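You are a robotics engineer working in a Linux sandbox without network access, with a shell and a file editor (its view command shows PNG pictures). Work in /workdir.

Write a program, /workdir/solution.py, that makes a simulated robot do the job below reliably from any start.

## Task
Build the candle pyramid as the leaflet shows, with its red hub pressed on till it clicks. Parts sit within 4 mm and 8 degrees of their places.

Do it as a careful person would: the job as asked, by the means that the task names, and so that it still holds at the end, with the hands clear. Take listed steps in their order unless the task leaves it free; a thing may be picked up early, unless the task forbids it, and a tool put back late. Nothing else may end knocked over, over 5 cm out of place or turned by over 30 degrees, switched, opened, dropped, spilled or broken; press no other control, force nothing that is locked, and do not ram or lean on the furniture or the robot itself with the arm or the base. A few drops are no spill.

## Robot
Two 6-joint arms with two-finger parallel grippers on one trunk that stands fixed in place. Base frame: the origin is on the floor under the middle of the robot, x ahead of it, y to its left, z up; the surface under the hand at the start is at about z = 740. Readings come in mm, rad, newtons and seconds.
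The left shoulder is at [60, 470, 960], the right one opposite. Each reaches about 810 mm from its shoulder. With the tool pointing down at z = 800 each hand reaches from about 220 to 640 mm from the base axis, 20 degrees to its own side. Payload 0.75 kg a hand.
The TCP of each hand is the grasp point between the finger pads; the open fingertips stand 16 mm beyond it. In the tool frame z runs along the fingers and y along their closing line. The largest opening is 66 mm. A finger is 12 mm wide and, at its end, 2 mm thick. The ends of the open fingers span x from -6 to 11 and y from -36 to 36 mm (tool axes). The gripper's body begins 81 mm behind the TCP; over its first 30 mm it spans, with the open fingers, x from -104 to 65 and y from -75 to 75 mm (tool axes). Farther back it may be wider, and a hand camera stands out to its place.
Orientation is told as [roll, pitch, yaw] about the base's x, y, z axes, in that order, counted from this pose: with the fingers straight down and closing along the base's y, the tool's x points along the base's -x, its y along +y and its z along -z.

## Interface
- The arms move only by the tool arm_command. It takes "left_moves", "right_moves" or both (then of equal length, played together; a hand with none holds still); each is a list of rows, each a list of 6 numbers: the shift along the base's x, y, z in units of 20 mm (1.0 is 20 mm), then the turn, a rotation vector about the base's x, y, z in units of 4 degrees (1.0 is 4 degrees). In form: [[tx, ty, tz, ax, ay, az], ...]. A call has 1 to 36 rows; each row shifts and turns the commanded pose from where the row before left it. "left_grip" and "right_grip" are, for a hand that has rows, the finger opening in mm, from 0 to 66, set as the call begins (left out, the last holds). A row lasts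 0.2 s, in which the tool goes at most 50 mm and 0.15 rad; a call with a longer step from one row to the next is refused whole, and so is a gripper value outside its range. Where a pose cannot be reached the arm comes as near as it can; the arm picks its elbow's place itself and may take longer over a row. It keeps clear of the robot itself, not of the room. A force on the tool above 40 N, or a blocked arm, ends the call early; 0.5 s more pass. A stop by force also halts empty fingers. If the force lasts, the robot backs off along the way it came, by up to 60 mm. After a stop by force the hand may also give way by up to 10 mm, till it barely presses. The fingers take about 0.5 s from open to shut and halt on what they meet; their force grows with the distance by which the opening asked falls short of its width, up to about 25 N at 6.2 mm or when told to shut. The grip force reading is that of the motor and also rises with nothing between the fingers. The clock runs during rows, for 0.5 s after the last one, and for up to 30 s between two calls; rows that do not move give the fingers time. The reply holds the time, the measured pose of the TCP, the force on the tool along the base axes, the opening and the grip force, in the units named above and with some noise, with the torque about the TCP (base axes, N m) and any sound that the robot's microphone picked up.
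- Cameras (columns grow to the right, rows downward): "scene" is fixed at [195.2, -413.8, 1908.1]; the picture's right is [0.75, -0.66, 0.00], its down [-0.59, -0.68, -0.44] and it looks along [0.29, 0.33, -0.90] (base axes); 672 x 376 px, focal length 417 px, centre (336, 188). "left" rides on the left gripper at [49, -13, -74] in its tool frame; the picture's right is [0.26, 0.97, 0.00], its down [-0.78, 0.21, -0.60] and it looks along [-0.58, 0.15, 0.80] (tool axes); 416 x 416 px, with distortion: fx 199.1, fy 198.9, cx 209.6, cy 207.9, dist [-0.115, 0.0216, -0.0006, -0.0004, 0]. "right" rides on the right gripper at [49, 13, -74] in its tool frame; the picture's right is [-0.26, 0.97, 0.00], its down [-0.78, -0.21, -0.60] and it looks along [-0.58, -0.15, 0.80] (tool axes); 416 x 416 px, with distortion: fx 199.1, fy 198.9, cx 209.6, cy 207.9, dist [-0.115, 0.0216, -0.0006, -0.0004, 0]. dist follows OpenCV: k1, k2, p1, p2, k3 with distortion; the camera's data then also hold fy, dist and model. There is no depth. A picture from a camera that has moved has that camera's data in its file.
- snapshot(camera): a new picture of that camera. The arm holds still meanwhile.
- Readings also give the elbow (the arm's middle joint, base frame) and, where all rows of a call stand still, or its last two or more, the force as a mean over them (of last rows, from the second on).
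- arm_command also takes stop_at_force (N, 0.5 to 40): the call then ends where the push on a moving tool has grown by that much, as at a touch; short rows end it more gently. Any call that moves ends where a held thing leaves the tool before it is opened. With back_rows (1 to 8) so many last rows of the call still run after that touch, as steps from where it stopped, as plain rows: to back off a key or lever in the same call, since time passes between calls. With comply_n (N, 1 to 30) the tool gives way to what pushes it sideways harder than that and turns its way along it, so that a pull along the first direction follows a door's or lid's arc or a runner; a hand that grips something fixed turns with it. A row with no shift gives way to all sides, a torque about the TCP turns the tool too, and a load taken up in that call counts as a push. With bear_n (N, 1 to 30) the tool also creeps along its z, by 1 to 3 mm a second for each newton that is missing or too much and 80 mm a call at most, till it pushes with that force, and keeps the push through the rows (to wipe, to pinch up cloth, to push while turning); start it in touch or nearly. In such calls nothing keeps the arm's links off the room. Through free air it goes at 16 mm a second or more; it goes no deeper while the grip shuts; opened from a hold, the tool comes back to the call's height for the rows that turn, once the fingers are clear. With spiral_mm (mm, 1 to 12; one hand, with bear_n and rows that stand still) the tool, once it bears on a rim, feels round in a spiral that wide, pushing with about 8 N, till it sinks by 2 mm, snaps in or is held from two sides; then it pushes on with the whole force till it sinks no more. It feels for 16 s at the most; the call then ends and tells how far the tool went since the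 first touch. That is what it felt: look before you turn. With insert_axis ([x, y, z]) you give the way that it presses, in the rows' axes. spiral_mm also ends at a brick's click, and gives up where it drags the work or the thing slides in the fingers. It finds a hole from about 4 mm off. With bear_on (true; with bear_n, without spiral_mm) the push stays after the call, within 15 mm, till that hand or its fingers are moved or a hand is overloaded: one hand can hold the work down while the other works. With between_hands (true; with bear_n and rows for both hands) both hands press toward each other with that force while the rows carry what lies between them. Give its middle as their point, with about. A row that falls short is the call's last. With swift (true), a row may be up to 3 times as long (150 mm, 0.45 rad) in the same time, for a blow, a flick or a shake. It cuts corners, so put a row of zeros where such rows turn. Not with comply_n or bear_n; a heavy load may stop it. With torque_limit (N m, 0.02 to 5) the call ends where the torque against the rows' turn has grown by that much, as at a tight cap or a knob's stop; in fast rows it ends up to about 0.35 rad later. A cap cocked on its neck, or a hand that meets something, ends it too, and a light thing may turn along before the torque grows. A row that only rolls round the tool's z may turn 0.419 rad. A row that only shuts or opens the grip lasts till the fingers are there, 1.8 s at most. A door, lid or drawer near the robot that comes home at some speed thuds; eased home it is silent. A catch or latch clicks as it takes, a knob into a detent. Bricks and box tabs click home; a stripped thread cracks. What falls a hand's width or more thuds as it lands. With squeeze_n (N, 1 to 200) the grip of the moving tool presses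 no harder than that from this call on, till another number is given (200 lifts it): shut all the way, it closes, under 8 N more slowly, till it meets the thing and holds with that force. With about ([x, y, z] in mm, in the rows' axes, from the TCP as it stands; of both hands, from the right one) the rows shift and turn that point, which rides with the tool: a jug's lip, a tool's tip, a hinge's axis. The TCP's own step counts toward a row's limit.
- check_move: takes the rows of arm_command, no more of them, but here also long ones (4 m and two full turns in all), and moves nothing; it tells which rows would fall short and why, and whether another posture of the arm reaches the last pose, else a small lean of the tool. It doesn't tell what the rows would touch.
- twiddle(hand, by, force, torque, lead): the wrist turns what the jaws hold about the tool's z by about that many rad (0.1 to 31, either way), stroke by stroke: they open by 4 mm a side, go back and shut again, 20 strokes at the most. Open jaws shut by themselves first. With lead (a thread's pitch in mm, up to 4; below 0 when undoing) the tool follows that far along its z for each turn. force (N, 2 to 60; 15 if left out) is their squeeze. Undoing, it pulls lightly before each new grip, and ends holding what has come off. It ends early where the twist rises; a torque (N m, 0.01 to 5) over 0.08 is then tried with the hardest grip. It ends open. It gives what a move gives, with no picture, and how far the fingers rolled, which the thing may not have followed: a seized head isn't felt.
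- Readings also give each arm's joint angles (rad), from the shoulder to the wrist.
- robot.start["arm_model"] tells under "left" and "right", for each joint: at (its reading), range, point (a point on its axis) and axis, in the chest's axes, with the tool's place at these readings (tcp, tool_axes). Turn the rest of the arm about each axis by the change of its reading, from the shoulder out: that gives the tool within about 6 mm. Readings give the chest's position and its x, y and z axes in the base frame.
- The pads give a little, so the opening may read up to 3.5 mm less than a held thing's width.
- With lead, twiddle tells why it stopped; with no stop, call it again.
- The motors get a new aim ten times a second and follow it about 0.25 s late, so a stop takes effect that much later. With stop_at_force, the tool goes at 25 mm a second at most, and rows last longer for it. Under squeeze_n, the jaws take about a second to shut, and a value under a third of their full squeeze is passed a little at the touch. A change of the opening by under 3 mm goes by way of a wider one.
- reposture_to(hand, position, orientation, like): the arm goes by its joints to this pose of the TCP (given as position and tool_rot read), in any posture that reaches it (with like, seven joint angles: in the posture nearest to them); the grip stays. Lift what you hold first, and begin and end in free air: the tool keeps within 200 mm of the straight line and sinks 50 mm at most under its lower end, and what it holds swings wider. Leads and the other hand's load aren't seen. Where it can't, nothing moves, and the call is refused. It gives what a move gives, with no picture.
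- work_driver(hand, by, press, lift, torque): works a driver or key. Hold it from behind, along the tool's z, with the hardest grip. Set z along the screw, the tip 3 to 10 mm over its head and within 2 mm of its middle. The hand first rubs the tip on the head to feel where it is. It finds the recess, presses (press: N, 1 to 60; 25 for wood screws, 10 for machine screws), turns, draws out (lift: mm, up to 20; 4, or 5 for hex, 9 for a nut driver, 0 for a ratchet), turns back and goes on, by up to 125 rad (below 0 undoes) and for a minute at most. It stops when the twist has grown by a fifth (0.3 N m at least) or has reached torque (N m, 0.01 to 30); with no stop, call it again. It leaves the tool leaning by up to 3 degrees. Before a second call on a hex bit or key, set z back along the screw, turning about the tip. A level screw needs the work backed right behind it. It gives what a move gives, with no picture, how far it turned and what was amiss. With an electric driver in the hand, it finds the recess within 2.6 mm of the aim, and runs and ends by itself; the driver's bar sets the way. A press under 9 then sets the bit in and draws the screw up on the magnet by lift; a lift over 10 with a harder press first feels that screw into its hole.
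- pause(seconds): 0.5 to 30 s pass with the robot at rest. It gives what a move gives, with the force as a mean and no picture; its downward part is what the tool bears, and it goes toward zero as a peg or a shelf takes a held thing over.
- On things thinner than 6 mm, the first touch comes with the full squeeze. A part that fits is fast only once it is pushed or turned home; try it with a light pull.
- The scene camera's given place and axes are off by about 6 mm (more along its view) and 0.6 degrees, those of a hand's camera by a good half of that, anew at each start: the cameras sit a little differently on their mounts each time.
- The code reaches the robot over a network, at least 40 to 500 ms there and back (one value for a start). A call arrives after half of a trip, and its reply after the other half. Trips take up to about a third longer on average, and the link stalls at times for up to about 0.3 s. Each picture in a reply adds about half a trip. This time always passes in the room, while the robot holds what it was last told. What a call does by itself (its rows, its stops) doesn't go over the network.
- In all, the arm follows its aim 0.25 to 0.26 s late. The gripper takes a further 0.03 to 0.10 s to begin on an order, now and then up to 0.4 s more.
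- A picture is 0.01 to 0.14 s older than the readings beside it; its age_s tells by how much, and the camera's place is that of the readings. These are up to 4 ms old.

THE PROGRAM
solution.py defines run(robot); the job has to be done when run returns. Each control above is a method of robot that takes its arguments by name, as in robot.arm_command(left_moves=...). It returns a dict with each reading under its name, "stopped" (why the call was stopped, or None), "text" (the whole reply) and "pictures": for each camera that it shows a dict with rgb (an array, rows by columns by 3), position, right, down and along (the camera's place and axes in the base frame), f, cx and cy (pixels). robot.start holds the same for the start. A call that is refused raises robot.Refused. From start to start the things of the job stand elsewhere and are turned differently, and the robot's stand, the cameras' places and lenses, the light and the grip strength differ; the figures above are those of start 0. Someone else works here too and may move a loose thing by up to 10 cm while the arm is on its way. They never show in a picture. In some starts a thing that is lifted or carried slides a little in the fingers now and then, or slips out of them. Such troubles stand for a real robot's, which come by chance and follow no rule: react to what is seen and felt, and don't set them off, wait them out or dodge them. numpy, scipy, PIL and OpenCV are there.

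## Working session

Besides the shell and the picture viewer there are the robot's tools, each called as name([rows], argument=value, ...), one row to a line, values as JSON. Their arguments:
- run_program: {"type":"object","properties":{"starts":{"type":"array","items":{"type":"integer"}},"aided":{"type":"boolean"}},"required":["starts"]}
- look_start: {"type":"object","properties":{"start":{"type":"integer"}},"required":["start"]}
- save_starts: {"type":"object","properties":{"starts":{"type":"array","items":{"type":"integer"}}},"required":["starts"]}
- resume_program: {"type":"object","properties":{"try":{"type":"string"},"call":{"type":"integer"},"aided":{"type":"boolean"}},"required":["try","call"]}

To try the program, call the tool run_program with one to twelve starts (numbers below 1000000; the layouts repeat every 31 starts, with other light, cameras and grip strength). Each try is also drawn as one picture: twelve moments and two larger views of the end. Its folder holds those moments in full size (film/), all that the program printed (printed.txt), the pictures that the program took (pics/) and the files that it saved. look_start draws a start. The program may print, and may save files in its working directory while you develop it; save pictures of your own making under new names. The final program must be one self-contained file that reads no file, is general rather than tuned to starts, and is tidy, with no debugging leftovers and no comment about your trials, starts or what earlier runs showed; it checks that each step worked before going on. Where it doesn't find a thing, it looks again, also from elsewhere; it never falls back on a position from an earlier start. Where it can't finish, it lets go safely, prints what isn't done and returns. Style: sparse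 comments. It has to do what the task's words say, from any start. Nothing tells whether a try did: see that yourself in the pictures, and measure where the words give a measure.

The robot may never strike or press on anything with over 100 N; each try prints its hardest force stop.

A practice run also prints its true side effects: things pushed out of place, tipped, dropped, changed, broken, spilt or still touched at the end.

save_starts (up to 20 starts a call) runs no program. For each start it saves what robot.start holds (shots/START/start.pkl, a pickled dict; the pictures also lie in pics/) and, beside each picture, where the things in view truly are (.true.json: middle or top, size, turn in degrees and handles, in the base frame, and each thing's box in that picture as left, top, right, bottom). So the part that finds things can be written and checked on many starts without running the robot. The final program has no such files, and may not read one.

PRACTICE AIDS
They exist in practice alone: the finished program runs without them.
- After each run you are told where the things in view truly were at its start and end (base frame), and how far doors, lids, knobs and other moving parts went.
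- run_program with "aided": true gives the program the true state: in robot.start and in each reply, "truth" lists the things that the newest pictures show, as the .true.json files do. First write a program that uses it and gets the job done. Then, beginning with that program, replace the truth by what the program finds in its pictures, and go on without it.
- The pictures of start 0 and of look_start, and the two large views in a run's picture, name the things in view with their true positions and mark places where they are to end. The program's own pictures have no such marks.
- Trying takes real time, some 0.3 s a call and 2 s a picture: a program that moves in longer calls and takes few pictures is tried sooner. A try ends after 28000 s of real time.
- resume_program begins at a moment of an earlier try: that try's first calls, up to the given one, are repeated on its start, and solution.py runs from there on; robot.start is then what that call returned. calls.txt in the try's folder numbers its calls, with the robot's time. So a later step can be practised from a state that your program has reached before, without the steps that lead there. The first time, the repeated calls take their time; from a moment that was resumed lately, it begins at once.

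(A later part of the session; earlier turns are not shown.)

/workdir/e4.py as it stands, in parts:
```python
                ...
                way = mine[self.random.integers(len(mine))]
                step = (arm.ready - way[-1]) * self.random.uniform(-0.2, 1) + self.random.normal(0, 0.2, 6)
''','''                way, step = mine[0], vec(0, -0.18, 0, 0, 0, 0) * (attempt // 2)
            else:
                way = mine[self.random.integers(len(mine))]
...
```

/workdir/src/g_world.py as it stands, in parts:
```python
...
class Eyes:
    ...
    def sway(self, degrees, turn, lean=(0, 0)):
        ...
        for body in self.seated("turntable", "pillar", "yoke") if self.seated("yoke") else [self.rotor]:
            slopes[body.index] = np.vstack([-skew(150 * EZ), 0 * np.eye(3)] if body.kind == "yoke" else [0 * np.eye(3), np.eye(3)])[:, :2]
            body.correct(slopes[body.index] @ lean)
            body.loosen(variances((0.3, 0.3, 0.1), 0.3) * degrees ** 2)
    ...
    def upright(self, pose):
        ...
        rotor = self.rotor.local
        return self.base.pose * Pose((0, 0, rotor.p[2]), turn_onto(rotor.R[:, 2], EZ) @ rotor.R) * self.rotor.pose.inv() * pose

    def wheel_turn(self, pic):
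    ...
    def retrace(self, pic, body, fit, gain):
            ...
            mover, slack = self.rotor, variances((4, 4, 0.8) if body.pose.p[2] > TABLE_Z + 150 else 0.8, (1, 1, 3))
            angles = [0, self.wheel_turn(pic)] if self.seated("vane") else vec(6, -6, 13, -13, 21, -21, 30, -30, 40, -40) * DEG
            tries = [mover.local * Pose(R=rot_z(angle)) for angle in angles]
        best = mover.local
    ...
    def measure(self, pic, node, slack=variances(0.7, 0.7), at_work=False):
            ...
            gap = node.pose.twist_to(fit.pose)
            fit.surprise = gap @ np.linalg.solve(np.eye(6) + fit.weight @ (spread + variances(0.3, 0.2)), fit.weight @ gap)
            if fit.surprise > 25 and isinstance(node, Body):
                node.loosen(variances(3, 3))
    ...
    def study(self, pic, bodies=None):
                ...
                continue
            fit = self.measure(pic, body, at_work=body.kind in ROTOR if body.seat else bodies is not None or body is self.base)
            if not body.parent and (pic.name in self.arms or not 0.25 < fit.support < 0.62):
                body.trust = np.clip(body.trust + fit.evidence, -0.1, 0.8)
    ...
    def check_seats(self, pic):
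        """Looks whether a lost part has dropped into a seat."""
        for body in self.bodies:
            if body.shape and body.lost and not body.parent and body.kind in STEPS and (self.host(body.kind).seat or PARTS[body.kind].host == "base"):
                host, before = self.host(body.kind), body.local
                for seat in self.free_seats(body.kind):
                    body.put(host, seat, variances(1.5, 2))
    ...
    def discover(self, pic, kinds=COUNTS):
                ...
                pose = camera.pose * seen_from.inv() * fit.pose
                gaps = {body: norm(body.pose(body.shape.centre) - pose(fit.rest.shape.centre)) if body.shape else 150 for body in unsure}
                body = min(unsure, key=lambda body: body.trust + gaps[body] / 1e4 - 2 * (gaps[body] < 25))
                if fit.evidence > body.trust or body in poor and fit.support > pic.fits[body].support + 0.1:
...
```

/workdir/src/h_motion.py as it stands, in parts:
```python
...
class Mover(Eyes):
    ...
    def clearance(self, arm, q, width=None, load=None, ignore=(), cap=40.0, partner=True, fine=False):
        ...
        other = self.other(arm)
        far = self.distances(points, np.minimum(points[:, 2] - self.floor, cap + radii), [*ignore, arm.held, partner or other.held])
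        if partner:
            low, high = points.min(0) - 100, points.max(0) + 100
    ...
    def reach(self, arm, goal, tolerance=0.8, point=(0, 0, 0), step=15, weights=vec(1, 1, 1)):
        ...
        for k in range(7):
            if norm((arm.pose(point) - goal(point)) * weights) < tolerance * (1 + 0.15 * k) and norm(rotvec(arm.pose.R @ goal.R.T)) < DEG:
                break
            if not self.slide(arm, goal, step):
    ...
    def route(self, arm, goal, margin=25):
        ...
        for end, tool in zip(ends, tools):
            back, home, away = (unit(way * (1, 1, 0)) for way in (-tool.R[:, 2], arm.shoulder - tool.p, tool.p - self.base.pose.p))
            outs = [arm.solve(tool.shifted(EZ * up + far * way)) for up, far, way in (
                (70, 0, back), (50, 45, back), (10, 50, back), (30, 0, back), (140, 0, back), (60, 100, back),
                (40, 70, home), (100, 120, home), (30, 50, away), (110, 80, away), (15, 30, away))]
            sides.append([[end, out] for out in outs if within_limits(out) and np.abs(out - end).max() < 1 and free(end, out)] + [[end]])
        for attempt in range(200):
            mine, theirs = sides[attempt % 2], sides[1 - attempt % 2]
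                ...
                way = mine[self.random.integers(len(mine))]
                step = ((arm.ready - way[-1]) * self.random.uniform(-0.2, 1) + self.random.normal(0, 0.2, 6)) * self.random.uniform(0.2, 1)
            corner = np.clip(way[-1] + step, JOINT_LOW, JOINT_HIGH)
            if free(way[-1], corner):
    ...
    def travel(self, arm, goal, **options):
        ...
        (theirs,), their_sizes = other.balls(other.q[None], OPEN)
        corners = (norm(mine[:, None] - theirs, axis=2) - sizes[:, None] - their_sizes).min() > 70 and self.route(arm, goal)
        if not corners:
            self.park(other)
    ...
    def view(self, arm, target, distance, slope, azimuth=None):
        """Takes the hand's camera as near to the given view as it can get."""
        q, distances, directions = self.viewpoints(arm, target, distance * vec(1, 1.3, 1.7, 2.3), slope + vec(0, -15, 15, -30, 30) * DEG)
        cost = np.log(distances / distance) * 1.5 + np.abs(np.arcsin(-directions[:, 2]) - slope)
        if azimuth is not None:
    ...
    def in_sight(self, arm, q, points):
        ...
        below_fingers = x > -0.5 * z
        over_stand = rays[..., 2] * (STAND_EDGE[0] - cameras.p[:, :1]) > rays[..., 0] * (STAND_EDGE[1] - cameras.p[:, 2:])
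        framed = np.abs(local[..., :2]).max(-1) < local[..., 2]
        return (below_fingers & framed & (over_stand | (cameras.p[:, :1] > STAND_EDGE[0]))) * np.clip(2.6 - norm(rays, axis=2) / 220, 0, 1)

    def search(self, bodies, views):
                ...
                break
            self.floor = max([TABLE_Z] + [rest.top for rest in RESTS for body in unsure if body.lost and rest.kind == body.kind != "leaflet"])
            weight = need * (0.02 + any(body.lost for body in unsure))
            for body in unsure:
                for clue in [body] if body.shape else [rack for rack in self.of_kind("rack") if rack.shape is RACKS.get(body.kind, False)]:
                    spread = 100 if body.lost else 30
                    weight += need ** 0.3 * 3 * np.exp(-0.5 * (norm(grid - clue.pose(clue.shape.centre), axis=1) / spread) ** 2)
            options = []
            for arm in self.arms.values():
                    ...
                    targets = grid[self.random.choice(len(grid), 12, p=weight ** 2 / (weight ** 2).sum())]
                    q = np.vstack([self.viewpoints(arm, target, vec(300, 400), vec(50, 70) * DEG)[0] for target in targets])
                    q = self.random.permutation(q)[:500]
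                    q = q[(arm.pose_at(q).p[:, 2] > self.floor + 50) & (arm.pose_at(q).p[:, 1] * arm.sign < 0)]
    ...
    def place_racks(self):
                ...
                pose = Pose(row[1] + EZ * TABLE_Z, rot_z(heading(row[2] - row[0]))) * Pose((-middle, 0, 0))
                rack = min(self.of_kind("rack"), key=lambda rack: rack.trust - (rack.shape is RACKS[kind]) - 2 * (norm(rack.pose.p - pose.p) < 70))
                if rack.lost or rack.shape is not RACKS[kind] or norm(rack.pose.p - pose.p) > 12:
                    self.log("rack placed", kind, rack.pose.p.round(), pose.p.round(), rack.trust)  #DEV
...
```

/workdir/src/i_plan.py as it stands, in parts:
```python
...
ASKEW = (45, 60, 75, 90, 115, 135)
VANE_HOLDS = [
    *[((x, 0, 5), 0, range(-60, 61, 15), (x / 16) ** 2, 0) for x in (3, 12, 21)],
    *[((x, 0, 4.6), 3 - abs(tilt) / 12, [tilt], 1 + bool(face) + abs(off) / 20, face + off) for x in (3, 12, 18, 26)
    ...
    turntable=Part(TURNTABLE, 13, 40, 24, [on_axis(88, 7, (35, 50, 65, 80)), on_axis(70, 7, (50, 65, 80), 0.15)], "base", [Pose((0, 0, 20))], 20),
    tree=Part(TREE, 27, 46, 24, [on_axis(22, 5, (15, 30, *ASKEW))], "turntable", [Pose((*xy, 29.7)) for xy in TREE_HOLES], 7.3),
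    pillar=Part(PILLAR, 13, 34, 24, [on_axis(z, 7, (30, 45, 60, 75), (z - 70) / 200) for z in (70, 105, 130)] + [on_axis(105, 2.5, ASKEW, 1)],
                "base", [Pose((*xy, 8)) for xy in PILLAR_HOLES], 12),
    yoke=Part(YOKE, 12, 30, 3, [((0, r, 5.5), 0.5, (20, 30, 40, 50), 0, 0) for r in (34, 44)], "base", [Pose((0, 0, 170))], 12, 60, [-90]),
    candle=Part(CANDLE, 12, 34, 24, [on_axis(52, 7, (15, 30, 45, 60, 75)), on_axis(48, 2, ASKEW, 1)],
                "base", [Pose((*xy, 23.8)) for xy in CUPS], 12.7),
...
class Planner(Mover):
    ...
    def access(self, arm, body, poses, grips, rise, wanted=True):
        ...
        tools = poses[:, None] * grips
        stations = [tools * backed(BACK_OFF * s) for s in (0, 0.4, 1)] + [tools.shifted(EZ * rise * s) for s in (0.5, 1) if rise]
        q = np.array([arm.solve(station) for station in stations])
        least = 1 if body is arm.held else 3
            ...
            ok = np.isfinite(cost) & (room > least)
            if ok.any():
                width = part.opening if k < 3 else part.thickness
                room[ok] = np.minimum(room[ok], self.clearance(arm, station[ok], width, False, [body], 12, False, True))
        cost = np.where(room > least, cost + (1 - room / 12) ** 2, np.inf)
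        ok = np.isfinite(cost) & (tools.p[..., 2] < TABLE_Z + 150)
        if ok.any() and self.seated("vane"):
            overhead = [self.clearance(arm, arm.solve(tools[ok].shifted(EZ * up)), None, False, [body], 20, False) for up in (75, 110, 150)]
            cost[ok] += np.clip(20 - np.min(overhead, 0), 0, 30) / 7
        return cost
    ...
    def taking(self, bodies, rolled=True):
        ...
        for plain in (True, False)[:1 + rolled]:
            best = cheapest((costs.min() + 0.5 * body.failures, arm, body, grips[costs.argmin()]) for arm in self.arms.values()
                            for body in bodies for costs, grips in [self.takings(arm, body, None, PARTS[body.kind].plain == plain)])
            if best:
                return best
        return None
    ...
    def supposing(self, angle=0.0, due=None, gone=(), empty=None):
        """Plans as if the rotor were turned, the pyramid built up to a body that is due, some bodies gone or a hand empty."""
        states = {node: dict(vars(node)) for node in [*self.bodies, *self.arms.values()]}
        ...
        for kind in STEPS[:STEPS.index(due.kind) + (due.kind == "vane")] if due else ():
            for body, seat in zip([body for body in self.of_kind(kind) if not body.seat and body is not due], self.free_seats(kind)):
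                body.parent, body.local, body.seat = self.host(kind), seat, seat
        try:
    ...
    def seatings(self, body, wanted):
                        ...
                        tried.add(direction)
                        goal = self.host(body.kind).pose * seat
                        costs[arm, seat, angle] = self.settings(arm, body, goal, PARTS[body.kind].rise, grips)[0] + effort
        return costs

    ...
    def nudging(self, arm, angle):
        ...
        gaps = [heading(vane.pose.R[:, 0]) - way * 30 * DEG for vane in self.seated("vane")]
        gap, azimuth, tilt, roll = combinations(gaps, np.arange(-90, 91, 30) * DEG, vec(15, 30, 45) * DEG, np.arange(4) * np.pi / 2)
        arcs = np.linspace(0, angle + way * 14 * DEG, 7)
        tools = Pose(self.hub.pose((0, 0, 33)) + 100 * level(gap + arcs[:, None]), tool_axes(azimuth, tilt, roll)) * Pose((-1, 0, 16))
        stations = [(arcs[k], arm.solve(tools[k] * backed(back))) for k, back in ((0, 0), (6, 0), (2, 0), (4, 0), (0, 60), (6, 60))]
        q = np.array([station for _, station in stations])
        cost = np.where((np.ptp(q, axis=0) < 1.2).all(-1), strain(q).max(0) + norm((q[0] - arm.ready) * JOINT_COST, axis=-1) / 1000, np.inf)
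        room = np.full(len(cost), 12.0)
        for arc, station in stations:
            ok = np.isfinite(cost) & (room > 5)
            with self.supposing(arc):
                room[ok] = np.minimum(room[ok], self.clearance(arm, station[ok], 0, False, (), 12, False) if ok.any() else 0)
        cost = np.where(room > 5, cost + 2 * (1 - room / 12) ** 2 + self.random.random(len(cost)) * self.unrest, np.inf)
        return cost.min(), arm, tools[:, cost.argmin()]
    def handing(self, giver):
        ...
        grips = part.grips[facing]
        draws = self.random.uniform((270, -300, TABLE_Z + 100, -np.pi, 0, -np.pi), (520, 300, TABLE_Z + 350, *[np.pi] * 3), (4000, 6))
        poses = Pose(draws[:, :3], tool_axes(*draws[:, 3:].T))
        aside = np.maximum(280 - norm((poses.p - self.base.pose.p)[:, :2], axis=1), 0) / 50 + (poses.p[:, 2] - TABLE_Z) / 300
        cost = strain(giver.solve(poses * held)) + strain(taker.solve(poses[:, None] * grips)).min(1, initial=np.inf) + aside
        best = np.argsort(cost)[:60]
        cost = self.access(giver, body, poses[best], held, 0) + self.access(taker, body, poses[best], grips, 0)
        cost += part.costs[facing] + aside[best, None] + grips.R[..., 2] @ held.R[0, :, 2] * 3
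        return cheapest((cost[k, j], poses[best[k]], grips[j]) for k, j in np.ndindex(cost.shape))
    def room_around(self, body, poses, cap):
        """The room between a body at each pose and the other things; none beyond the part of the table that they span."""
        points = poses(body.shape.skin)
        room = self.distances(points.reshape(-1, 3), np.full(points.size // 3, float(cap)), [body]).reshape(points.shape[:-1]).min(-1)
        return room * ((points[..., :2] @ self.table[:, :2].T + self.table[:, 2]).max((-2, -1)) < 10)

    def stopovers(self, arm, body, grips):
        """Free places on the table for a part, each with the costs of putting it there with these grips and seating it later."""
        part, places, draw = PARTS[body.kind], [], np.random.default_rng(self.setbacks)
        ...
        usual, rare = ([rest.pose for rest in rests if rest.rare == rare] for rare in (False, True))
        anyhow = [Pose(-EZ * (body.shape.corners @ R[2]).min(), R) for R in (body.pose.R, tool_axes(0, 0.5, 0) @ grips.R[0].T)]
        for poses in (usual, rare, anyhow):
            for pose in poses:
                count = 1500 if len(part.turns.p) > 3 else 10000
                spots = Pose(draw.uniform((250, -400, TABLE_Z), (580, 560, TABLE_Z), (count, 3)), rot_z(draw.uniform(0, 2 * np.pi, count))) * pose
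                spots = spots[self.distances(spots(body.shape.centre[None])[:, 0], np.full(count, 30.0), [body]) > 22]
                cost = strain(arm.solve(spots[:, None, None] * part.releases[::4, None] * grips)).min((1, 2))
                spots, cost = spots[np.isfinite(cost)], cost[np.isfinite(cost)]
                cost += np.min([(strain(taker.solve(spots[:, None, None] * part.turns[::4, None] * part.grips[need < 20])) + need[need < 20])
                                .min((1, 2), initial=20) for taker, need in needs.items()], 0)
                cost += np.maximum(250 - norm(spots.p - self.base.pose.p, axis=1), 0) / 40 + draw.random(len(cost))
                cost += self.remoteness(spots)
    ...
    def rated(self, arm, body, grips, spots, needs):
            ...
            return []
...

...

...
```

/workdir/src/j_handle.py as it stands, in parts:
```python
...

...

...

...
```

```bash
cd /workdir && cp -r src src_033pre && (V=1 timeout 1500 python -u fake.py 5 > /tmp/pre_5.txt 2>&1 &) ; (V=1 timeout 1500 python -u fake.py 17 > /tmp/pre_17.txt 2>&1 &) ; sleep 8; cat > fixC.py <<'EOF'
from ed import sub
A,B,C,D,E,F,G,H,I,J,K=['src/'+n+'.py' for n in 'a_math b_shape c_parts d_vision e_filter f_detect g_world h_motion i_plan j_handle k_build'.split()]
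sub(A,'''        return np.asarray(points, float) @ self.R.swapaxes(-1, -2) + (self.p[..., None, :] if self.p.ndim > 1 else self.p)
''','''        origin = self.p[..., None, :] if self.p.ndim > 1 else self.p
        return np.asarray(points, float) @ self.R.swapaxes(-1, -2) + origin
''')
sub(C,'''(7.1, 80), (7.9, 81, RED), (7.9, 93, CREAM),
                      (7.1, 94), (7.1, 139), (8, 143), (8, 162), (3.9, 162), (3.9, 171), (2.4, 174), (0, 174)]))''','''(7.1, 80),
                      (7.9, 81, RED), (7.9, 93, CREAM), (7.1, 94), (7.1, 139), (8, 143), (8, 162), (3.9, 162),
                      (3.9, 171), (2.4, 174), (0, 174)]))''')
sub(C,'''(6.5, 34), (11, 34), (4, 47.5), (8, 47.5),
                    (0.6, 64), (0, 64)]))''','''(6.5, 34), (11, 34),
                    (4, 47.5), (8, 47.5), (0.6, 64), (0, 64)]))''')
sub(C,'''    balls = [(52, y, -79, 19) for y in (-13, 13)] + [(32, 0, -86, 14), (-52, 0, -124, 18), (-10, 0, -115, 38), (-10, 0, -152, 42)]
''','''    balls = [(52, y, -79, 19) for y in (-13, 13)]
    balls += [(32, 0, -86, 14), (-52, 0, -124, 18), (-10, 0, -115, 38), (-10, 0, -152, 42)]
''')
sub(C,'''UPPER_LINK, LOWER_LINK = Shape(box((-45, 45), (-45, 45), (0, 345), BLACK)), Shape(''','''UPPER_LINK = Shape(box((-45, 45), (-45, 45), (0, 345), BLACK))
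LOWER_LINK = Shape(''')
sub(C,'''VANE = Shape(
''','''BLADE = [(x, side * y, z) for x, y in ((33.3, 5.8), (102.6, 21.2), (107.1, 19.6), (110.3, 15.3))
         for side in (-1, 1) for z in (-1.25, 1.25)]
VANE = Shape(
''')
sub(C,'''([(x, side * y, z) for x, y in ((33.3, 5.8), (102.6, 21.2), (107.1, 19.6), (110.3, 15.3))
                                               for side in (-1, 1) for z in (-1.25, 1.25)]), CREAM))''','''(BLADE), CREAM))''')
sub(D,'''        depth, owner, material = (a.reshape(4, -1) for a in cast(scene, pic.pose.p, pic.rays_flat(probes.reshape(-1, 2))))
''','''        rays = pic.rays_flat(probes.reshape(-1, 2))
        depth, owner, material = (a.reshape(4, -1) for a in cast(scene, pic.pose.p, rays))
''')
sub(D,'''(material[0] != material[2]) & ((material[0] == material[1]) | (owner[0] != index))
''','''(material[0] != material[2])
        plain &= (material[0] == material[1]) | (owner[0] != index)
''')
sub(D,'''        rgb = (pic.sample(pic.pixels(line + 0.6 * side[:, None])) + pic.sample(pic.pixels(line - 0.6 * side[:, None]))) / 2
''','''        rgb = sum(pic.sample(pic.pixels(line + offset * side[:, None])) for offset in (0.6, -0.6)) / 2
''')
sub(D,'''                for u, v in pic.pixels(self.flat[some] + way * 2.2 * self.normals[some] / pic.f[0]).round().astype(int) + 8:
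''','''                probes = pic.pixels(self.flat[some] + way * 2.2 * self.normals[some] / pic.f[0])
                for u, v in probes.round().astype(int) + 8:
''')
sub(D,'''                r, w, slopes = outline.misfit(pic.pose, self.pose, pic.f[0], max(0.8, reach / (1.2 + k)) if reach else 200)
''','''                scale = max(0.8, reach / (1.2 + k)) if reach else 200
                r, w, slopes = outline.misfit(pic.pose, self.pose, pic.f[0], scale)
''')
sub(E,'''np.arccos(np.clip(M[..., 2, 2], -1, 1)), self.sign''','''np.arccos(np.clip(M[..., 2, 2], -1, 1)),
                         self.sign''')
sub(E,'''        centres = np.concatenate([elbow[:, None] * upper, elbow[:, None] + (wrist - elbow)[:, None] * fore, tool(hand[:, :3])], 1)
''','''        elbow, wrist = elbow[:, None], wrist[:, None]
        centres = np.concatenate([elbow * upper, elbow + (wrist - elbow) * fore, tool(hand[:, :3])], 1)
''')
sub(E,'''                self.sag[j], self.friction[j] = self.sag[j] + change[0], np.clip(''','''                self.sag[j] += change[0]
                self.friction[j] = np.clip(''')
sub(F,'''        spots = spots[norm(spots - pic.pose.p, axis=1) < pic.f[0] * (2 + self.shape.radius / 80 + 2 * (pic.name == "scene"))]
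''','''        farthest = pic.f[0] * (2 + self.shape.radius / 80 + 2 * (pic.name == "scene"))
        spots = spots[norm(spots - pic.pose.p, axis=1) < farthest]
''')
sub(F,'''        spots = spots[np.unique((spots[:, 0] // grain) * 1000 + spots[:, 1] // grain, return_index=True)[1]] * (1, 1, 0) + EZ * TABLE_Z
''','''        cells = (spots[:, 0] // grain) * 1000 + spots[:, 1] // grain
        spots = spots[np.unique(cells, return_index=True)[1]] * (1, 1, 0) + EZ * TABLE_Z
''')
sub(F,'''            on_table = fit.rest.kind != "rack" or (table[around].sum() > 0.6 * around.sum() and abs(fit.pose.p[1]) < 600)
            if on_table and (mask & ~taken & ~explained(fit.rest.material)).sum() > 0.6 * mask.sum():
''','''            on_table = table[around].sum() > 0.6 * around.sum() and abs(fit.pose.p[1]) < 600
            fresh = (mask & ~taken & ~explained(fit.rest.material)).sum() > 0.6 * mask.sum()
            if fresh and (on_table or fit.rest.kind != "rack"):
''')
sub(G,'''            slopes[body.index] = np.vstack([-skew(150 * EZ), 0 * np.eye(3)] if body.kind == "yoke" else [0 * np.eye(3), np.eye(3)])[:, :2]
''','''            shift, tilt = (-skew(150 * EZ), 0 * np.eye(3)) if body.kind == "yoke" else (0 * np.eye(3), np.eye(3))
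            slopes[body.index] = np.vstack([shift, tilt])[:, :2]
''')
sub(G,'''        return self.base.pose * Pose((0, 0, rotor.p[2]), turn_onto(rotor.R[:, 2], EZ) @ rotor.R) * self.rotor.pose.inv() * pose
''','''        plumb = Pose((0, 0, rotor.p[2]), turn_onto(rotor.R[:, 2], EZ) @ rotor.R)
        return self.base.pose * plumb * self.rotor.pose.inv() * pose
''')
sub(G,'''            angles = [0, self.wheel_turn(pic)] if self.seated("vane") else vec(6, -6, 13, -13, 21, -21, 30, -30, 40, -40) * DEG
''','''            guesses = vec(6, -6, 13, -13, 21, -21, 30, -30, 40, -40) * DEG
            angles = [0, self.wheel_turn(pic)] if self.seated("vane") else guesses
''')
sub(G,'''            fit.surprise = gap @ np.linalg.solve(np.eye(6) + fit.weight @ (spread + variances(0.3, 0.2)), fit.weight @ gap)
''','''            softened = np.eye(6) + fit.weight @ (spread + variances(0.3, 0.2))
            fit.surprise = gap @ np.linalg.solve(softened, fit.weight @ gap)
''')
sub(G,'''            fit = self.measure(pic, body, at_work=body.kind in ROTOR if body.seat else bodies is not None or body is self.base)
''','''            at_work = body.kind in ROTOR if body.seat else bodies is not None or body is self.base
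            fit = self.measure(pic, body, at_work=at_work)
''')
sub(G,'''        for body in self.bodies:
            if body.shape and body.lost and not body.parent and body.kind in STEPS and (self.host(body.kind).seat or PARTS[body.kind].host == "base"):
                host, before = self.host(body.kind), body.local
''','''        for body in self.of_kind(*STEPS):
            host, before = self.host(body.kind), body.local
            if body.shape and body.lost and not body.parent and (host.seat or host is self.base):
''')
sub(G,'''                gaps = {body: norm(body.pose(body.shape.centre) - pose(fit.rest.shape.centre)) if body.shape else 150 for body in unsure}
''','''                centre = pose(fit.rest.shape.centre)
                gaps = {body: norm(body.pose(body.shape.centre) - centre) if body.shape else 150 for body in unsure}
''')
sub(H,'''        far = self.distances(points, np.minimum(points[:, 2] - self.floor, cap + radii), [*ignore, arm.held, partner or other.held])
''','''        far = np.minimum(points[:, 2] - self.floor, cap + radii)
        far = self.distances(points, far, [*ignore, arm.held, partner or other.held])
''')
sub(H,'''            if norm((arm.pose(point) - goal(point)) * weights) < tolerance * (1 + 0.15 * k) and norm(rotvec(arm.pose.R @ goal.R.T)) < DEG:
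''','''            off, askew = norm((arm.pose(point) - goal(point)) * weights), norm(rotvec(arm.pose.R @ goal.R.T))
            if off < tolerance * (1 + 0.15 * k) and askew < DEG:
''')
sub(H,'''            back, home, away = (unit(way * (1, 1, 0)) for way in (-tool.R[:, 2], arm.shoulder - tool.p, tool.p - self.base.pose.p))
''','''            ways = -tool.R[:, 2], arm.shoulder - tool.p, tool.p - self.base.pose.p
            back, home, away = (unit(way * (1, 1, 0)) for way in ways)
''')
sub(H,'''            sides.append([[end, out] for out in outs if within_limits(out) and np.abs(out - end).max() < 1 and free(end, out)] + [[end]])
''','''            outs = [out for out in outs if within_limits(out) and np.abs(out - end).max() < 1 and free(end, out)]
            sides.append([[end, out] for out in outs] + [[end]])
''')
sub(H,'''                step = ((arm.ready - way[-1]) * self.random.uniform(-0.2, 1) + self.random.normal(0, 0.2, 6)) * self.random.uniform(0.2, 1)
''','''                step = (arm.ready - way[-1]) * self.random.uniform(-0.2, 1) + self.random.normal(0, 0.2, 6)
                step *= self.random.uniform(0.2, 1)
''')
sub(H,'''        corners = (norm(mine[:, None] - theirs, axis=2) - sizes[:, None] - their_sizes).min() > 70 and self.route(arm, goal)
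''','''        apart = (norm(mine[:, None] - theirs, axis=2) - sizes[:, None] - their_sizes).min()
        corners = apart > 70 and self.route(arm, goal)
''')
sub(H,'''        q, distances, directions = self.viewpoints(arm, target, distance * vec(1, 1.3, 1.7, 2.3), slope + vec(0, -15, 15, -30, 30) * DEG)
''','''        slopes = slope + vec(0, -15, 15, -30, 30) * DEG
        q, distances, directions = self.viewpoints(arm, target, distance * vec(1, 1.3, 1.7, 2.3), slopes)
''')
sub(H,'''        over_stand = rays[..., 2] * (STAND_EDGE[0] - cameras.p[:, :1]) > rays[..., 0] * (STAND_EDGE[1] - cameras.p[:, 2:])
''','''        ahead, up = STAND_EDGE[0] - cameras.p[:, :1], STAND_EDGE[1] - cameras.p[:, 2:]
        past_stand = (ahead < 0) | (rays[..., 2] * ahead > rays[..., 0] * up)
''')
sub(H,'''(below_fingers & framed & (over_stand | (cameras.p[:, :1] > STAND_EDGE[0])))''','''(below_fingers & framed & past_stand)''')
sub(H,'''            self.floor = max([TABLE_Z] + [rest.top for rest in RESTS for body in unsure if body.lost and rest.kind == body.kind != "leaflet"])
''','''            unseen = {body.kind for body in unsure if body.lost} - {"leaflet"}
            self.floor = max([TABLE_Z] + [rest.top for rest in RESTS if rest.kind in unseen])
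''')
sub(H,'''                for clue in [body] if body.shape else [rack for rack in self.of_kind("rack") if rack.shape is RACKS.get(body.kind, False)]:
                    spread = 100 if body.lost else 30
                    weight += need ** 0.3 * 3 * np.exp(-0.5 * (norm(grid - clue.pose(clue.shape.centre), axis=1) / spread) ** 2)
''','''                racks = [rack for rack in self.of_kind("rack") if rack.shape is RACKS.get(body.kind, False)]
                for clue in [body] if body.shape else racks:
                    off = norm(grid - clue.pose(clue.shape.centre), axis=1) / (100 if body.lost else 30)
                    weight += need ** 0.3 * 3 * np.exp(-0.5 * off ** 2)
''')
sub(H,'''                    q = np.vstack([self.viewpoints(arm, target, vec(300, 400), vec(50, 70) * DEG)[0] for target in targets])
''','''                    q = np.vstack([self.viewpoints(arm, at, vec(300, 400), vec(50, 70) * DEG)[0] for at in targets])
''')
sub(H,'''                rack = min(self.of_kind("rack"), key=lambda rack: rack.trust''','''                rack = min(self.of_kind("rack"), key=lambda rack:
                           rack.trust''')
sub(I,'''    pillar=Part(PILLAR, 13, 34, 24, [on_axis(z, 7, (30, 45, 60, 75), (z - 70) / 200) for z in (70, 105, 130)] + [on_axis(105, 2.5, ASKEW, 1)],
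                "base",''','''    pillar=Part(PILLAR, 13, 34, 24, PILLAR_HOLDS, "base",''')
sub(I,'''VANE_HOLDS = [
''','''PILLAR_HOLDS = [on_axis(z, 7, (30, 45, 60, 75), (z - 70) / 200) for z in (70, 105, 130)] + [on_axis(105, 2.5, ASKEW, 1)]
VANE_HOLDS = [
''')
sub(I,'''(15, 30, *ASKEW))], "turntable",''','''(15, 30, *ASKEW))],
              "turntable",''')
sub(I,'''for r in (34, 44)], "base",''','''for r in (34, 44)],
              "base",''')
sub(I,'''        stations = [tools * backed(BACK_OFF * s) for s in (0, 0.4, 1)] + [tools''','''        stations = [tools * backed(BACK_OFF * s) for s in (0, 0.4, 1)]
        stations += [tools''')
sub(I,'''            overhead = [self.clearance(arm, arm.solve(tools[ok].shifted(EZ * up)), None, False, [body], 20, False) for up in (75, 110, 150)]
''','''            raised = [arm.solve(tools[ok].shifted(EZ * up)) for up in (75, 110, 150)]
            overhead = [self.clearance(arm, station, None, False, [body], 20, False) for station in raised]
''')
sub(I,'''            best = cheapest((costs.min() + 0.5 * body.failures, arm, body, grips[costs.argmin()]) for arm in self.arms.values()
                            for body in bodies for costs, grips in [self.takings(arm, body, None, PARTS[body.kind].plain == plain)])
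''','''            best = cheapest((costs.min() + 0.5 * body.failures, arm, body, grips[costs.argmin()])
                            for arm in self.arms.values() for body in bodies
                            for costs, grips in [self.takings(arm, body, None, PARTS[body.kind].plain == plain)])
''')
sub(I,'''"""Plans as if the rotor were turned, the pyramid built up to a body that is due, some bodies gone or a hand empty."""''','''"""Plans as if the rotor were turned, all built up to a body that is due, some bodies gone or a hand empty."""''')
sub(I,'''            for body, seat in zip([body for body in self.of_kind(kind) if not body.seat and body is not due], self.free_seats(kind)):
''','''            waiting = [body for body in self.of_kind(kind) if not body.seat and body is not due]
            for body, seat in zip(waiting, self.free_seats(kind)):
''')
sub(I,'''                        goal = self.host(body.kind).pose * seat
                        costs[arm, seat, angle] = self.settings(arm, body, goal, PARTS[body.kind].rise, grips)[0] + effort
''','''                        goal, rise = self.host(body.kind).pose * seat, PARTS[body.kind].rise
                        costs[arm, seat, angle] = self.settings(arm, body, goal, rise, grips)[0] + effort
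''')
sub(I,'''        gap, azimuth, tilt, roll = combinations(gaps, np.arange(-90, 91, 30) * DEG, vec(15, 30, 45) * DEG, np.arange(4) * np.pi / 2)
''','''        gap, azimuth, tilt, roll = combinations(gaps, np.arange(-90, 91, 30) * DEG, vec(15, 30, 45) * DEG, QUARTERS)
''')
sub(I,'''np.arange(10, 56, 5) * DEG, np.arange(4) * np.pi / 2)''','''np.arange(10, 56, 5) * DEG, QUARTERS)''')
sub(J,'''level(np.arange(4) * np.pi / 2)''','''level(QUARTERS)''')
sub(A,'''EX, EY, EZ = np.eye(3)
''','''QUARTERS = np.arange(4) * np.pi / 2
EX, EY, EZ = np.eye(3)
''')
sub(I,'''        tools = Pose(self.hub.pose((0, 0, 33)) + 100 * level(gap + arcs[:, None]), tool_axes(azimuth, tilt, roll)) * Pose((-1, 0, 16))
''','''        tips = self.hub.pose((0, 0, 33)) + 100 * level(gap + arcs[:, None])
        tools = Pose(tips, tool_axes(azimuth, tilt, roll)) * Pose((-1, 0, 16))
''')
sub(I,'''        cost = np.where((np.ptp(q, axis=0) < 1.2).all(-1), strain(q).max(0) + norm((q[0] - arm.ready) * JOINT_COST, axis=-1) / 1000, np.inf)
''','''        cost = strain(q).max(0) + norm((q[0] - arm.ready) * JOINT_COST, axis=-1) / 1000
        cost = np.where((np.ptp(q, axis=0) < 1.2).all(-1), cost, np.inf)
''')
sub(I,'''            with self.supposing(arc):
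                room[ok] = np.minimum(room[ok], self.clearance(arm, station[ok], 0, False, (), 12, False) if ok.any() else 0)
''','''            if ok.any():
                with self.supposing(arc):
                    room[ok] = np.minimum(room[ok], self.clearance(arm, station[ok], 0, False, (), 12, False))
''')
sub(I,'''        draws = self.random.uniform((270, -300, TABLE_Z + 100, -np.pi, 0, -np.pi), (520, 300, TABLE_Z + 350, *[np.pi] * 3), (4000, 6))
''','''        low, high = (270, -300, TABLE_Z + 100, -np.pi, 0, -np.pi), (520, 300, TABLE_Z + 350, np.pi, np.pi, np.pi)
        draws = self.random.uniform(low, high, (4000, 6))
''')
sub(I,'''axis=1), 0) / 50 + (poses.p[:, 2] - TABLE_Z) / 300
        cost = strain(giver.solve(poses * held)) + strain(taker.solve(poses[:, None] * grips)).min(1, initial=np.inf) + aside
        best = np.argsort(cost)[:60]
''','''axis=1), 0) / 50
        aside += (poses.p[:, 2] - TABLE_Z) / 300
        cost = strain(giver.solve(poses * held)) + strain(taker.solve(poses[:, None] * grips)).min(1, initial=np.inf)
        best = np.argsort(cost + aside)[:60]
''')
sub(I,'''"""The room between a body at each pose and the other things; none beyond the part of the table that they span."""''','''"""The room between a body at each pose and the other things; none outside the area that they span."""''')
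sub(I,'''        room = self.distances(points.reshape(-1, 3), np.full(points.size // 3, float(cap)), [body]).reshape(points.shape[:-1]).min(-1)
        return room * ((points[..., :2] @ self.table[:, :2].T + self.table[:, 2]).max((-2, -1)) < 10)
''','''        room = self.distances(points.reshape(-1, 3), np.full(points.size // 3, float(cap)), [body])
        inside = (points[..., :2] @ self.table[:, :2].T + self.table[:, 2]).max((-2, -1)) < 10
        return room.reshape(points.shape[:-1]).min(-1) * inside
''')
sub(I,'''"""Free places on the table for a part, each with the costs of putting it there with these grips and seating it later."""''','''"""Free places for a part, each with the costs of putting it there with these grips and seating it later."""''')
sub(I,'''        anyhow = [Pose(-EZ * (body.shape.corners @ R[2]).min(), R) for R in (body.pose.R, tool_axes(0, 0.5, 0) @ grips.R[0].T)]
''','''        as_held = body.pose.R, tool_axes(0, 0.5, 0) @ grips.R[0].T
        anyhow = [Pose(-EZ * (body.shape.corners @ R[2]).min(), R) for R in as_held]
''')
sub(I,'''                spots = Pose(draw.uniform((250, -400, TABLE_Z), (580, 560, TABLE_Z), (count, 3)), rot_z(draw.uniform(0, 2 * np.pi, count))) * pose
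''','''                points = draw.uniform((250, -400, TABLE_Z), (580, 560, TABLE_Z), (count, 3))
                spots = Pose(points, rot_z(draw.uniform(0, 2 * np.pi, count))) * pose
''')
sub(I,'''                cost += np.min([(strain(taker.solve(spots[:, None, None] * part.turns[::4, None] * part.grips[need < 20])) + need[need < 20])
                                .min((1, 2), initial=20) for taker, need in needs.items()], 0)
''','''                around = spots[:, None, None] * part.turns[::4, None]
                cost += np.min([(strain(taker.solve(around * part.grips[need < 20])) + need[need < 20])
                                .min((1, 2), initial=20) for taker, need in needs.items()], 0)
''')
sub(I,'''        costs = self.access(arm, body, (spots[:, None] * part.releases).flat(), grips, 30).reshape(len(room), -1, len(grips.p)).min(1)
        with self.supposing(due=body, empty=arm):
            onward = np.min([(self.access(taker, body, (spots[:, None] * part.turns).flat(), part.grips, 40, need < 20) + need)
''','''        releases, around = ((spots[:, None] * turns).flat() for turns in (part.releases, part.turns))
        costs = self.access(arm, body, releases, grips, 30).reshape(len(room), -1, len(grips.p)).min(1)
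        with self.supposing(due=body, empty=arm):
            onward = np.min([(self.access(taker, body, around, part.grips, 40, need < 20) + need)
''')
sub(I,'''        return np.maximum(np.min([norm(spots.p - arm.shoulder, axis=1) for arm in self.arms.values()], 0) - 580, 0) / 30
''','''        return np.maximum(self.stretch(spots.p) - 580, 0) / 30

    def stretch(self, points):
        return np.min([norm(points - arm.shoulder, axis=-1) for arm in self.arms.values()], 0)
''')
sub(I,'''        return extra + np.maximum(vec(left - 560, right - 590, far_cup - 685, askew / DEG - 15), 0) @ (1 / vec(50, 40, 15, 12))
''','''        excess = np.maximum(vec(left - 560, right - 590, far_cup - 685, askew / DEG - 15), 0)
        return extra + excess @ (1 / vec(50, 40, 15, 12))
''')
sub(I,'''                q = np.array([arm.solve(start.shifted(step)) for step in (0, stroke / 2, stroke, 35 * EZ, stroke + 35 * EZ)])
''','''                steps = 0, stroke / 2, stroke, 35 * EZ, stroke + 35 * EZ
                q = np.array([arm.solve(start.shifted(step)) for step in steps])
''')
sub(I,'''                        gain = np.subtract(*[min(norm(pose((20, 0, 0)) - taker.shoulder) for taker in self.arms.values()) for pose in moved[::3]])
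                        onward = min(30 - gain / 5 if gain > 15 else np.inf, *[self.takings(taker, body, moved[-1])[0].min() for taker in self.arms.values()])
''','''                        gain = self.stretch(moved[0]((20, 0, 0))) - self.stretch(moved[-1]((20, 0, 0)))
                        onward = min(self.takings(taker, body, moved[-1])[0].min() for taker in self.arms.values())
                        onward = min(onward, 30 - gain / 5 if gain > 15 else np.inf)
''')
sub(I,'''"""Brings a free hand's camera to where it sees most of these points, if need be across another line of sight."""''','''"""Brings a free hand's camera to where it sees most of these points, best across another line of sight."""''')
sub(I,'''0.5 * strain(q) + self.random.random(len(q)) * self.unrest
        if across''','''0.5 * strain(q)
        cost += self.random.random(len(q)) * self.unrest
        if across''')
sub(J,'''        if body in pic.fits and pic.fits[body].count > 25 and pic.fits[body].support < 0.4 and not body.seat or body.lost:
''','''        fit = pic.fits.get(body)
        if body.lost or fit and fit.count > 25 and fit.support < 0.4 and not body.seat:
''')
sub(J,'''            self.slide(arm, self.aim(arm, Pose(place.p, turn_onto(place.R[:, 2], EZ) @ place.R), 3), 1.5, free=False, settle=0)
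''','''            plumb = Pose(place.p, turn_onto(place.R[:, 2], EZ) @ place.R)
            self.slide(arm, self.aim(arm, plumb, 3), 1.5, free=False, settle=0)
''')
sub(J,'''        if racked and rack_follows(before, after, vec(*place.p[:2], TABLE_Z + RACKS[body.kind].corners[:, 2].max()), body):
''','''        if racked and rack_follows(before, after, place, body):
''')
sub(J,'''def rack_follows(before, after, top, held):
    """Whether the rack around a point has kept its place in a hand's pictures, although the hand has risen."""
''','''def rack_follows(before, after, place, held):
    """Whether the rack around a part's place has kept still in a hand's pictures, although the hand has risen."""
    top = vec(*place.p[:2], TABLE_Z + RACKS[held.kind].corners[:, 2].max())
''')
sub(J,'''        return (goal * turned(turn - wrap(turn, part.period) if part.period else turn) * body.local.inv()).shifted(EZ * height)
''','''        turn -= wrap(turn, part.period) if part.period else 0
        return (goal * turned(turn) * body.local.inv()).shifted(EZ * height)
''')
sub(J,'''"""Pushes a part that has entered its seat to the bottom, the hub until it clicks; tells whether it got there."""''','''"""Pushes a part that has entered its seat to the bottom, the hub until it clicks; tells if it got there."""''')
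sub(J,'''            self.reach(arm, self.aim(arm, host.pose * seat, part.entry + 3).shifted(stray), 0.6, body.local.p, 5, vec(1, 1, 0.3))
            height = self.push(arm, seat, self.aim(arm, host.pose * seat, part.entry - 7).shifted(stray), 1.5 * (attempt > 0))
''','''            place = (host.pose * seat).shifted(stray)
            self.reach(arm, self.aim(arm, place, part.entry + 3), 0.6, body.local.p, 5, vec(1, 1, 0.3))
            height = self.push(arm, seat, self.aim(arm, place, part.entry - 7), 1.5 * (attempt > 0))
''')
sub(J,'''            best = cheapest((self.nudging if by_vane else self.twisting)(arm, step) for arm in self.arms.values() if not arm.held)
''','''            best = cheapest(planner(arm, step) for arm in self.arms.values() if not arm.held)
''')
sub(J,'''        self.turns += 1
        for step in np.clip(angle, *vec(-1, 1) * (125 if by_vane else 80) * DEG) * vec(1, 0.75, 0.5, 0.3):
''','''        planner, most = (self.nudging, 125 * DEG) if by_vane else (self.twisting, 80 * DEG)
        self.turns += 1
        for step in np.clip(angle, -most, most) * vec(1, 0.75, 0.5, 0.3):
''')
sub(J,'''        self.nudge(arm, way) if by_vane else self.twist(arm, way, step)
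''','''        if by_vane:
            self.nudge(arm, way)
        else:
            self.twist(arm, way, step)
''')
sub(K,'''"""Makes sure that the base and one of these bodies are known, and looks for parts that have just gone astray."""''','''"""Makes sure that the base and one of these bodies are known; looks for parts that have just gone astray."""''')
sub(K,'''"""Takes up one of these parts, or else shoves one, or else takes up one that is in their way; tells whether it could."""''','''"""Takes up one of these parts, or shoves one, or takes up one that is in their way; tells whether it could."""''')
EOF
python fixC.py && python wrap.py w && python build.py
```

```text
        keep = own.any(0) & np.where(material[1] == BLACK, (owner[2] < 0) & (owner[3] < 0),
                                     (material[1] != material[2]) & plain & in_front)

                inner, outer = (pic.lookup(maps(m), poses(points[some] + way * probe * normals[some]), 0.3)
                                for way in (-1, 1))

            rows = np.vstack([self.match(pic, maps, spots[slants == s], np.arctan2(y, x)[slants == s], s)
                              for s in set(slants)])

        marks = [piece.centre + 0.6 * (piece.corners() - piece.centre)
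                 for piece in self.shape.pieces if norm(piece.centre[:2]) > 10]

                starts = [(pose, rest.cov, 0.3),
                          (propped(pic, scene, rest.shape, pose), variances(7, 9), 0.1 * rest.rare)]

            poor = [body for body in unsure
                    if body in pic.fits and pic.fits[body].count > 20 and pic.fits[body].support < 0.75]

                        pose = min((pose * Pose(R=rot_z(k * 120 * DEG)) for k in range(3)),
                                   key=lambda pose: norm(pose.R - body.pose.R))

    def __init__(self, shape, thickness, opening, turns, holds, host=None, seats=(), entry=0.0,
                 rise=None, azimuths=(0,)):

    turntable=Part(TURNTABLE, 13, 40, 24, [on_axis(88, 7, (35, 50, 65, 80)), on_axis(70, 7, (50, 65, 80), 0.15)],
                   "base", [Pose((0, 0, 20))], 20),

        others = sorted(set(self.loose(*STEPS)) - {body},
                        key=lambda other: norm(other.pose(other.shape.centre) - body.pose.p))

        takings = {(arm, body): self.takings(arm, body, None, PARTS[kind].plain)
                   for arm in self.arms.values() for body in sources}

        stations = [(arcs[k], arm.solve(tools[k] * backed(back)))
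                    for k, back in ((0, 0), (6, 0), (2, 0), (4, 0), (0, 60), (6, 60))]

        best = cheapest((cost + effort, place, pose) for cost, place in places
                        for effort, pose in [self.release(arm, place)])

        near = dict(tree=["turntable"], yoke=["turntable", "pillar"], hub=["turntable", "yoke"],
                    vane=["turntable", "yoke", "hub", "vane"])

            best = cheapest((costs[0] + bool(angle), seat, angle)
                            for (_, seat, angle), costs in self.seatings(body, {arm: True}).items())

LEFT
lines 2636 unused ['run']
long lines 0 120
```

```bash
cd /workdir && while pgrep -f "fake.py" >/dev/null; do sleep 3; done; ./fa.sh 5 17; for n in 5 17; do diff <(sed 's/cpu.*//;s/[0-9.]* s$//' /tmp/pre_$n.txt) <(sed 's/cpu.*//;s/[0-9.]* s$//' /tmp/fa_$n.txt) | head -8; tail -2 /tmp/pre_$n.txt; done; grep -n "self.log\|self.tag\|self.report\|checkpoint\|force" final.py
```

```text
5 Rba down Lva down Rva* down Rtu Ltr Rtr T40 Ltr P Rca Lca Lca Rhu Rva Rva Lva T60 Lva Lva down Rva Lva down T-160 T-40 Lva b 40 p 295 t 1100 cpu 105
17 Rba down Rtu Rtr Ltr Ltr P Lca Rca Lca Lca Rhu Rva T-20 Rva Lva down Rva Lva down Rva Lva down Lva T180 T40 Lva b 85 p 300 t 1087 cpu 87
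The pyramid is built.
5 Rba down Lva down Rva* down Rtu Ltr Rtr T40 Ltr Rpi Rpi Rpi Ryo Rca Lca Lca Rhu Rva Rva Lva T60 Lva Lva down Rva Lva down T-160 T-40 Lva | base moved 40 calls 397 pics 295 t 1100 cpu 107
The pyramid is built.
17 Rba down Rtu Rtr Ltr Ltr Rpi Rpi Rpi Ryo Lca Rca Lca Lca Rhu Rva T-20 Rva Lva down Rva Lva down Rva Lva down Lva T180 T40 Lva | base moved 85 calls 391 pics 300 t 1087 cpu 82
```

```bash
cd /workdir && cp final.py solution.py && cp -r src src_033 && cp final.py final_033.py && python -c "import ast;ast.parse(open('solution.py').read())" && md5sum solution.py
```

```text
1215a1e0984f32376b5aed7cc303127b  solution.py
```

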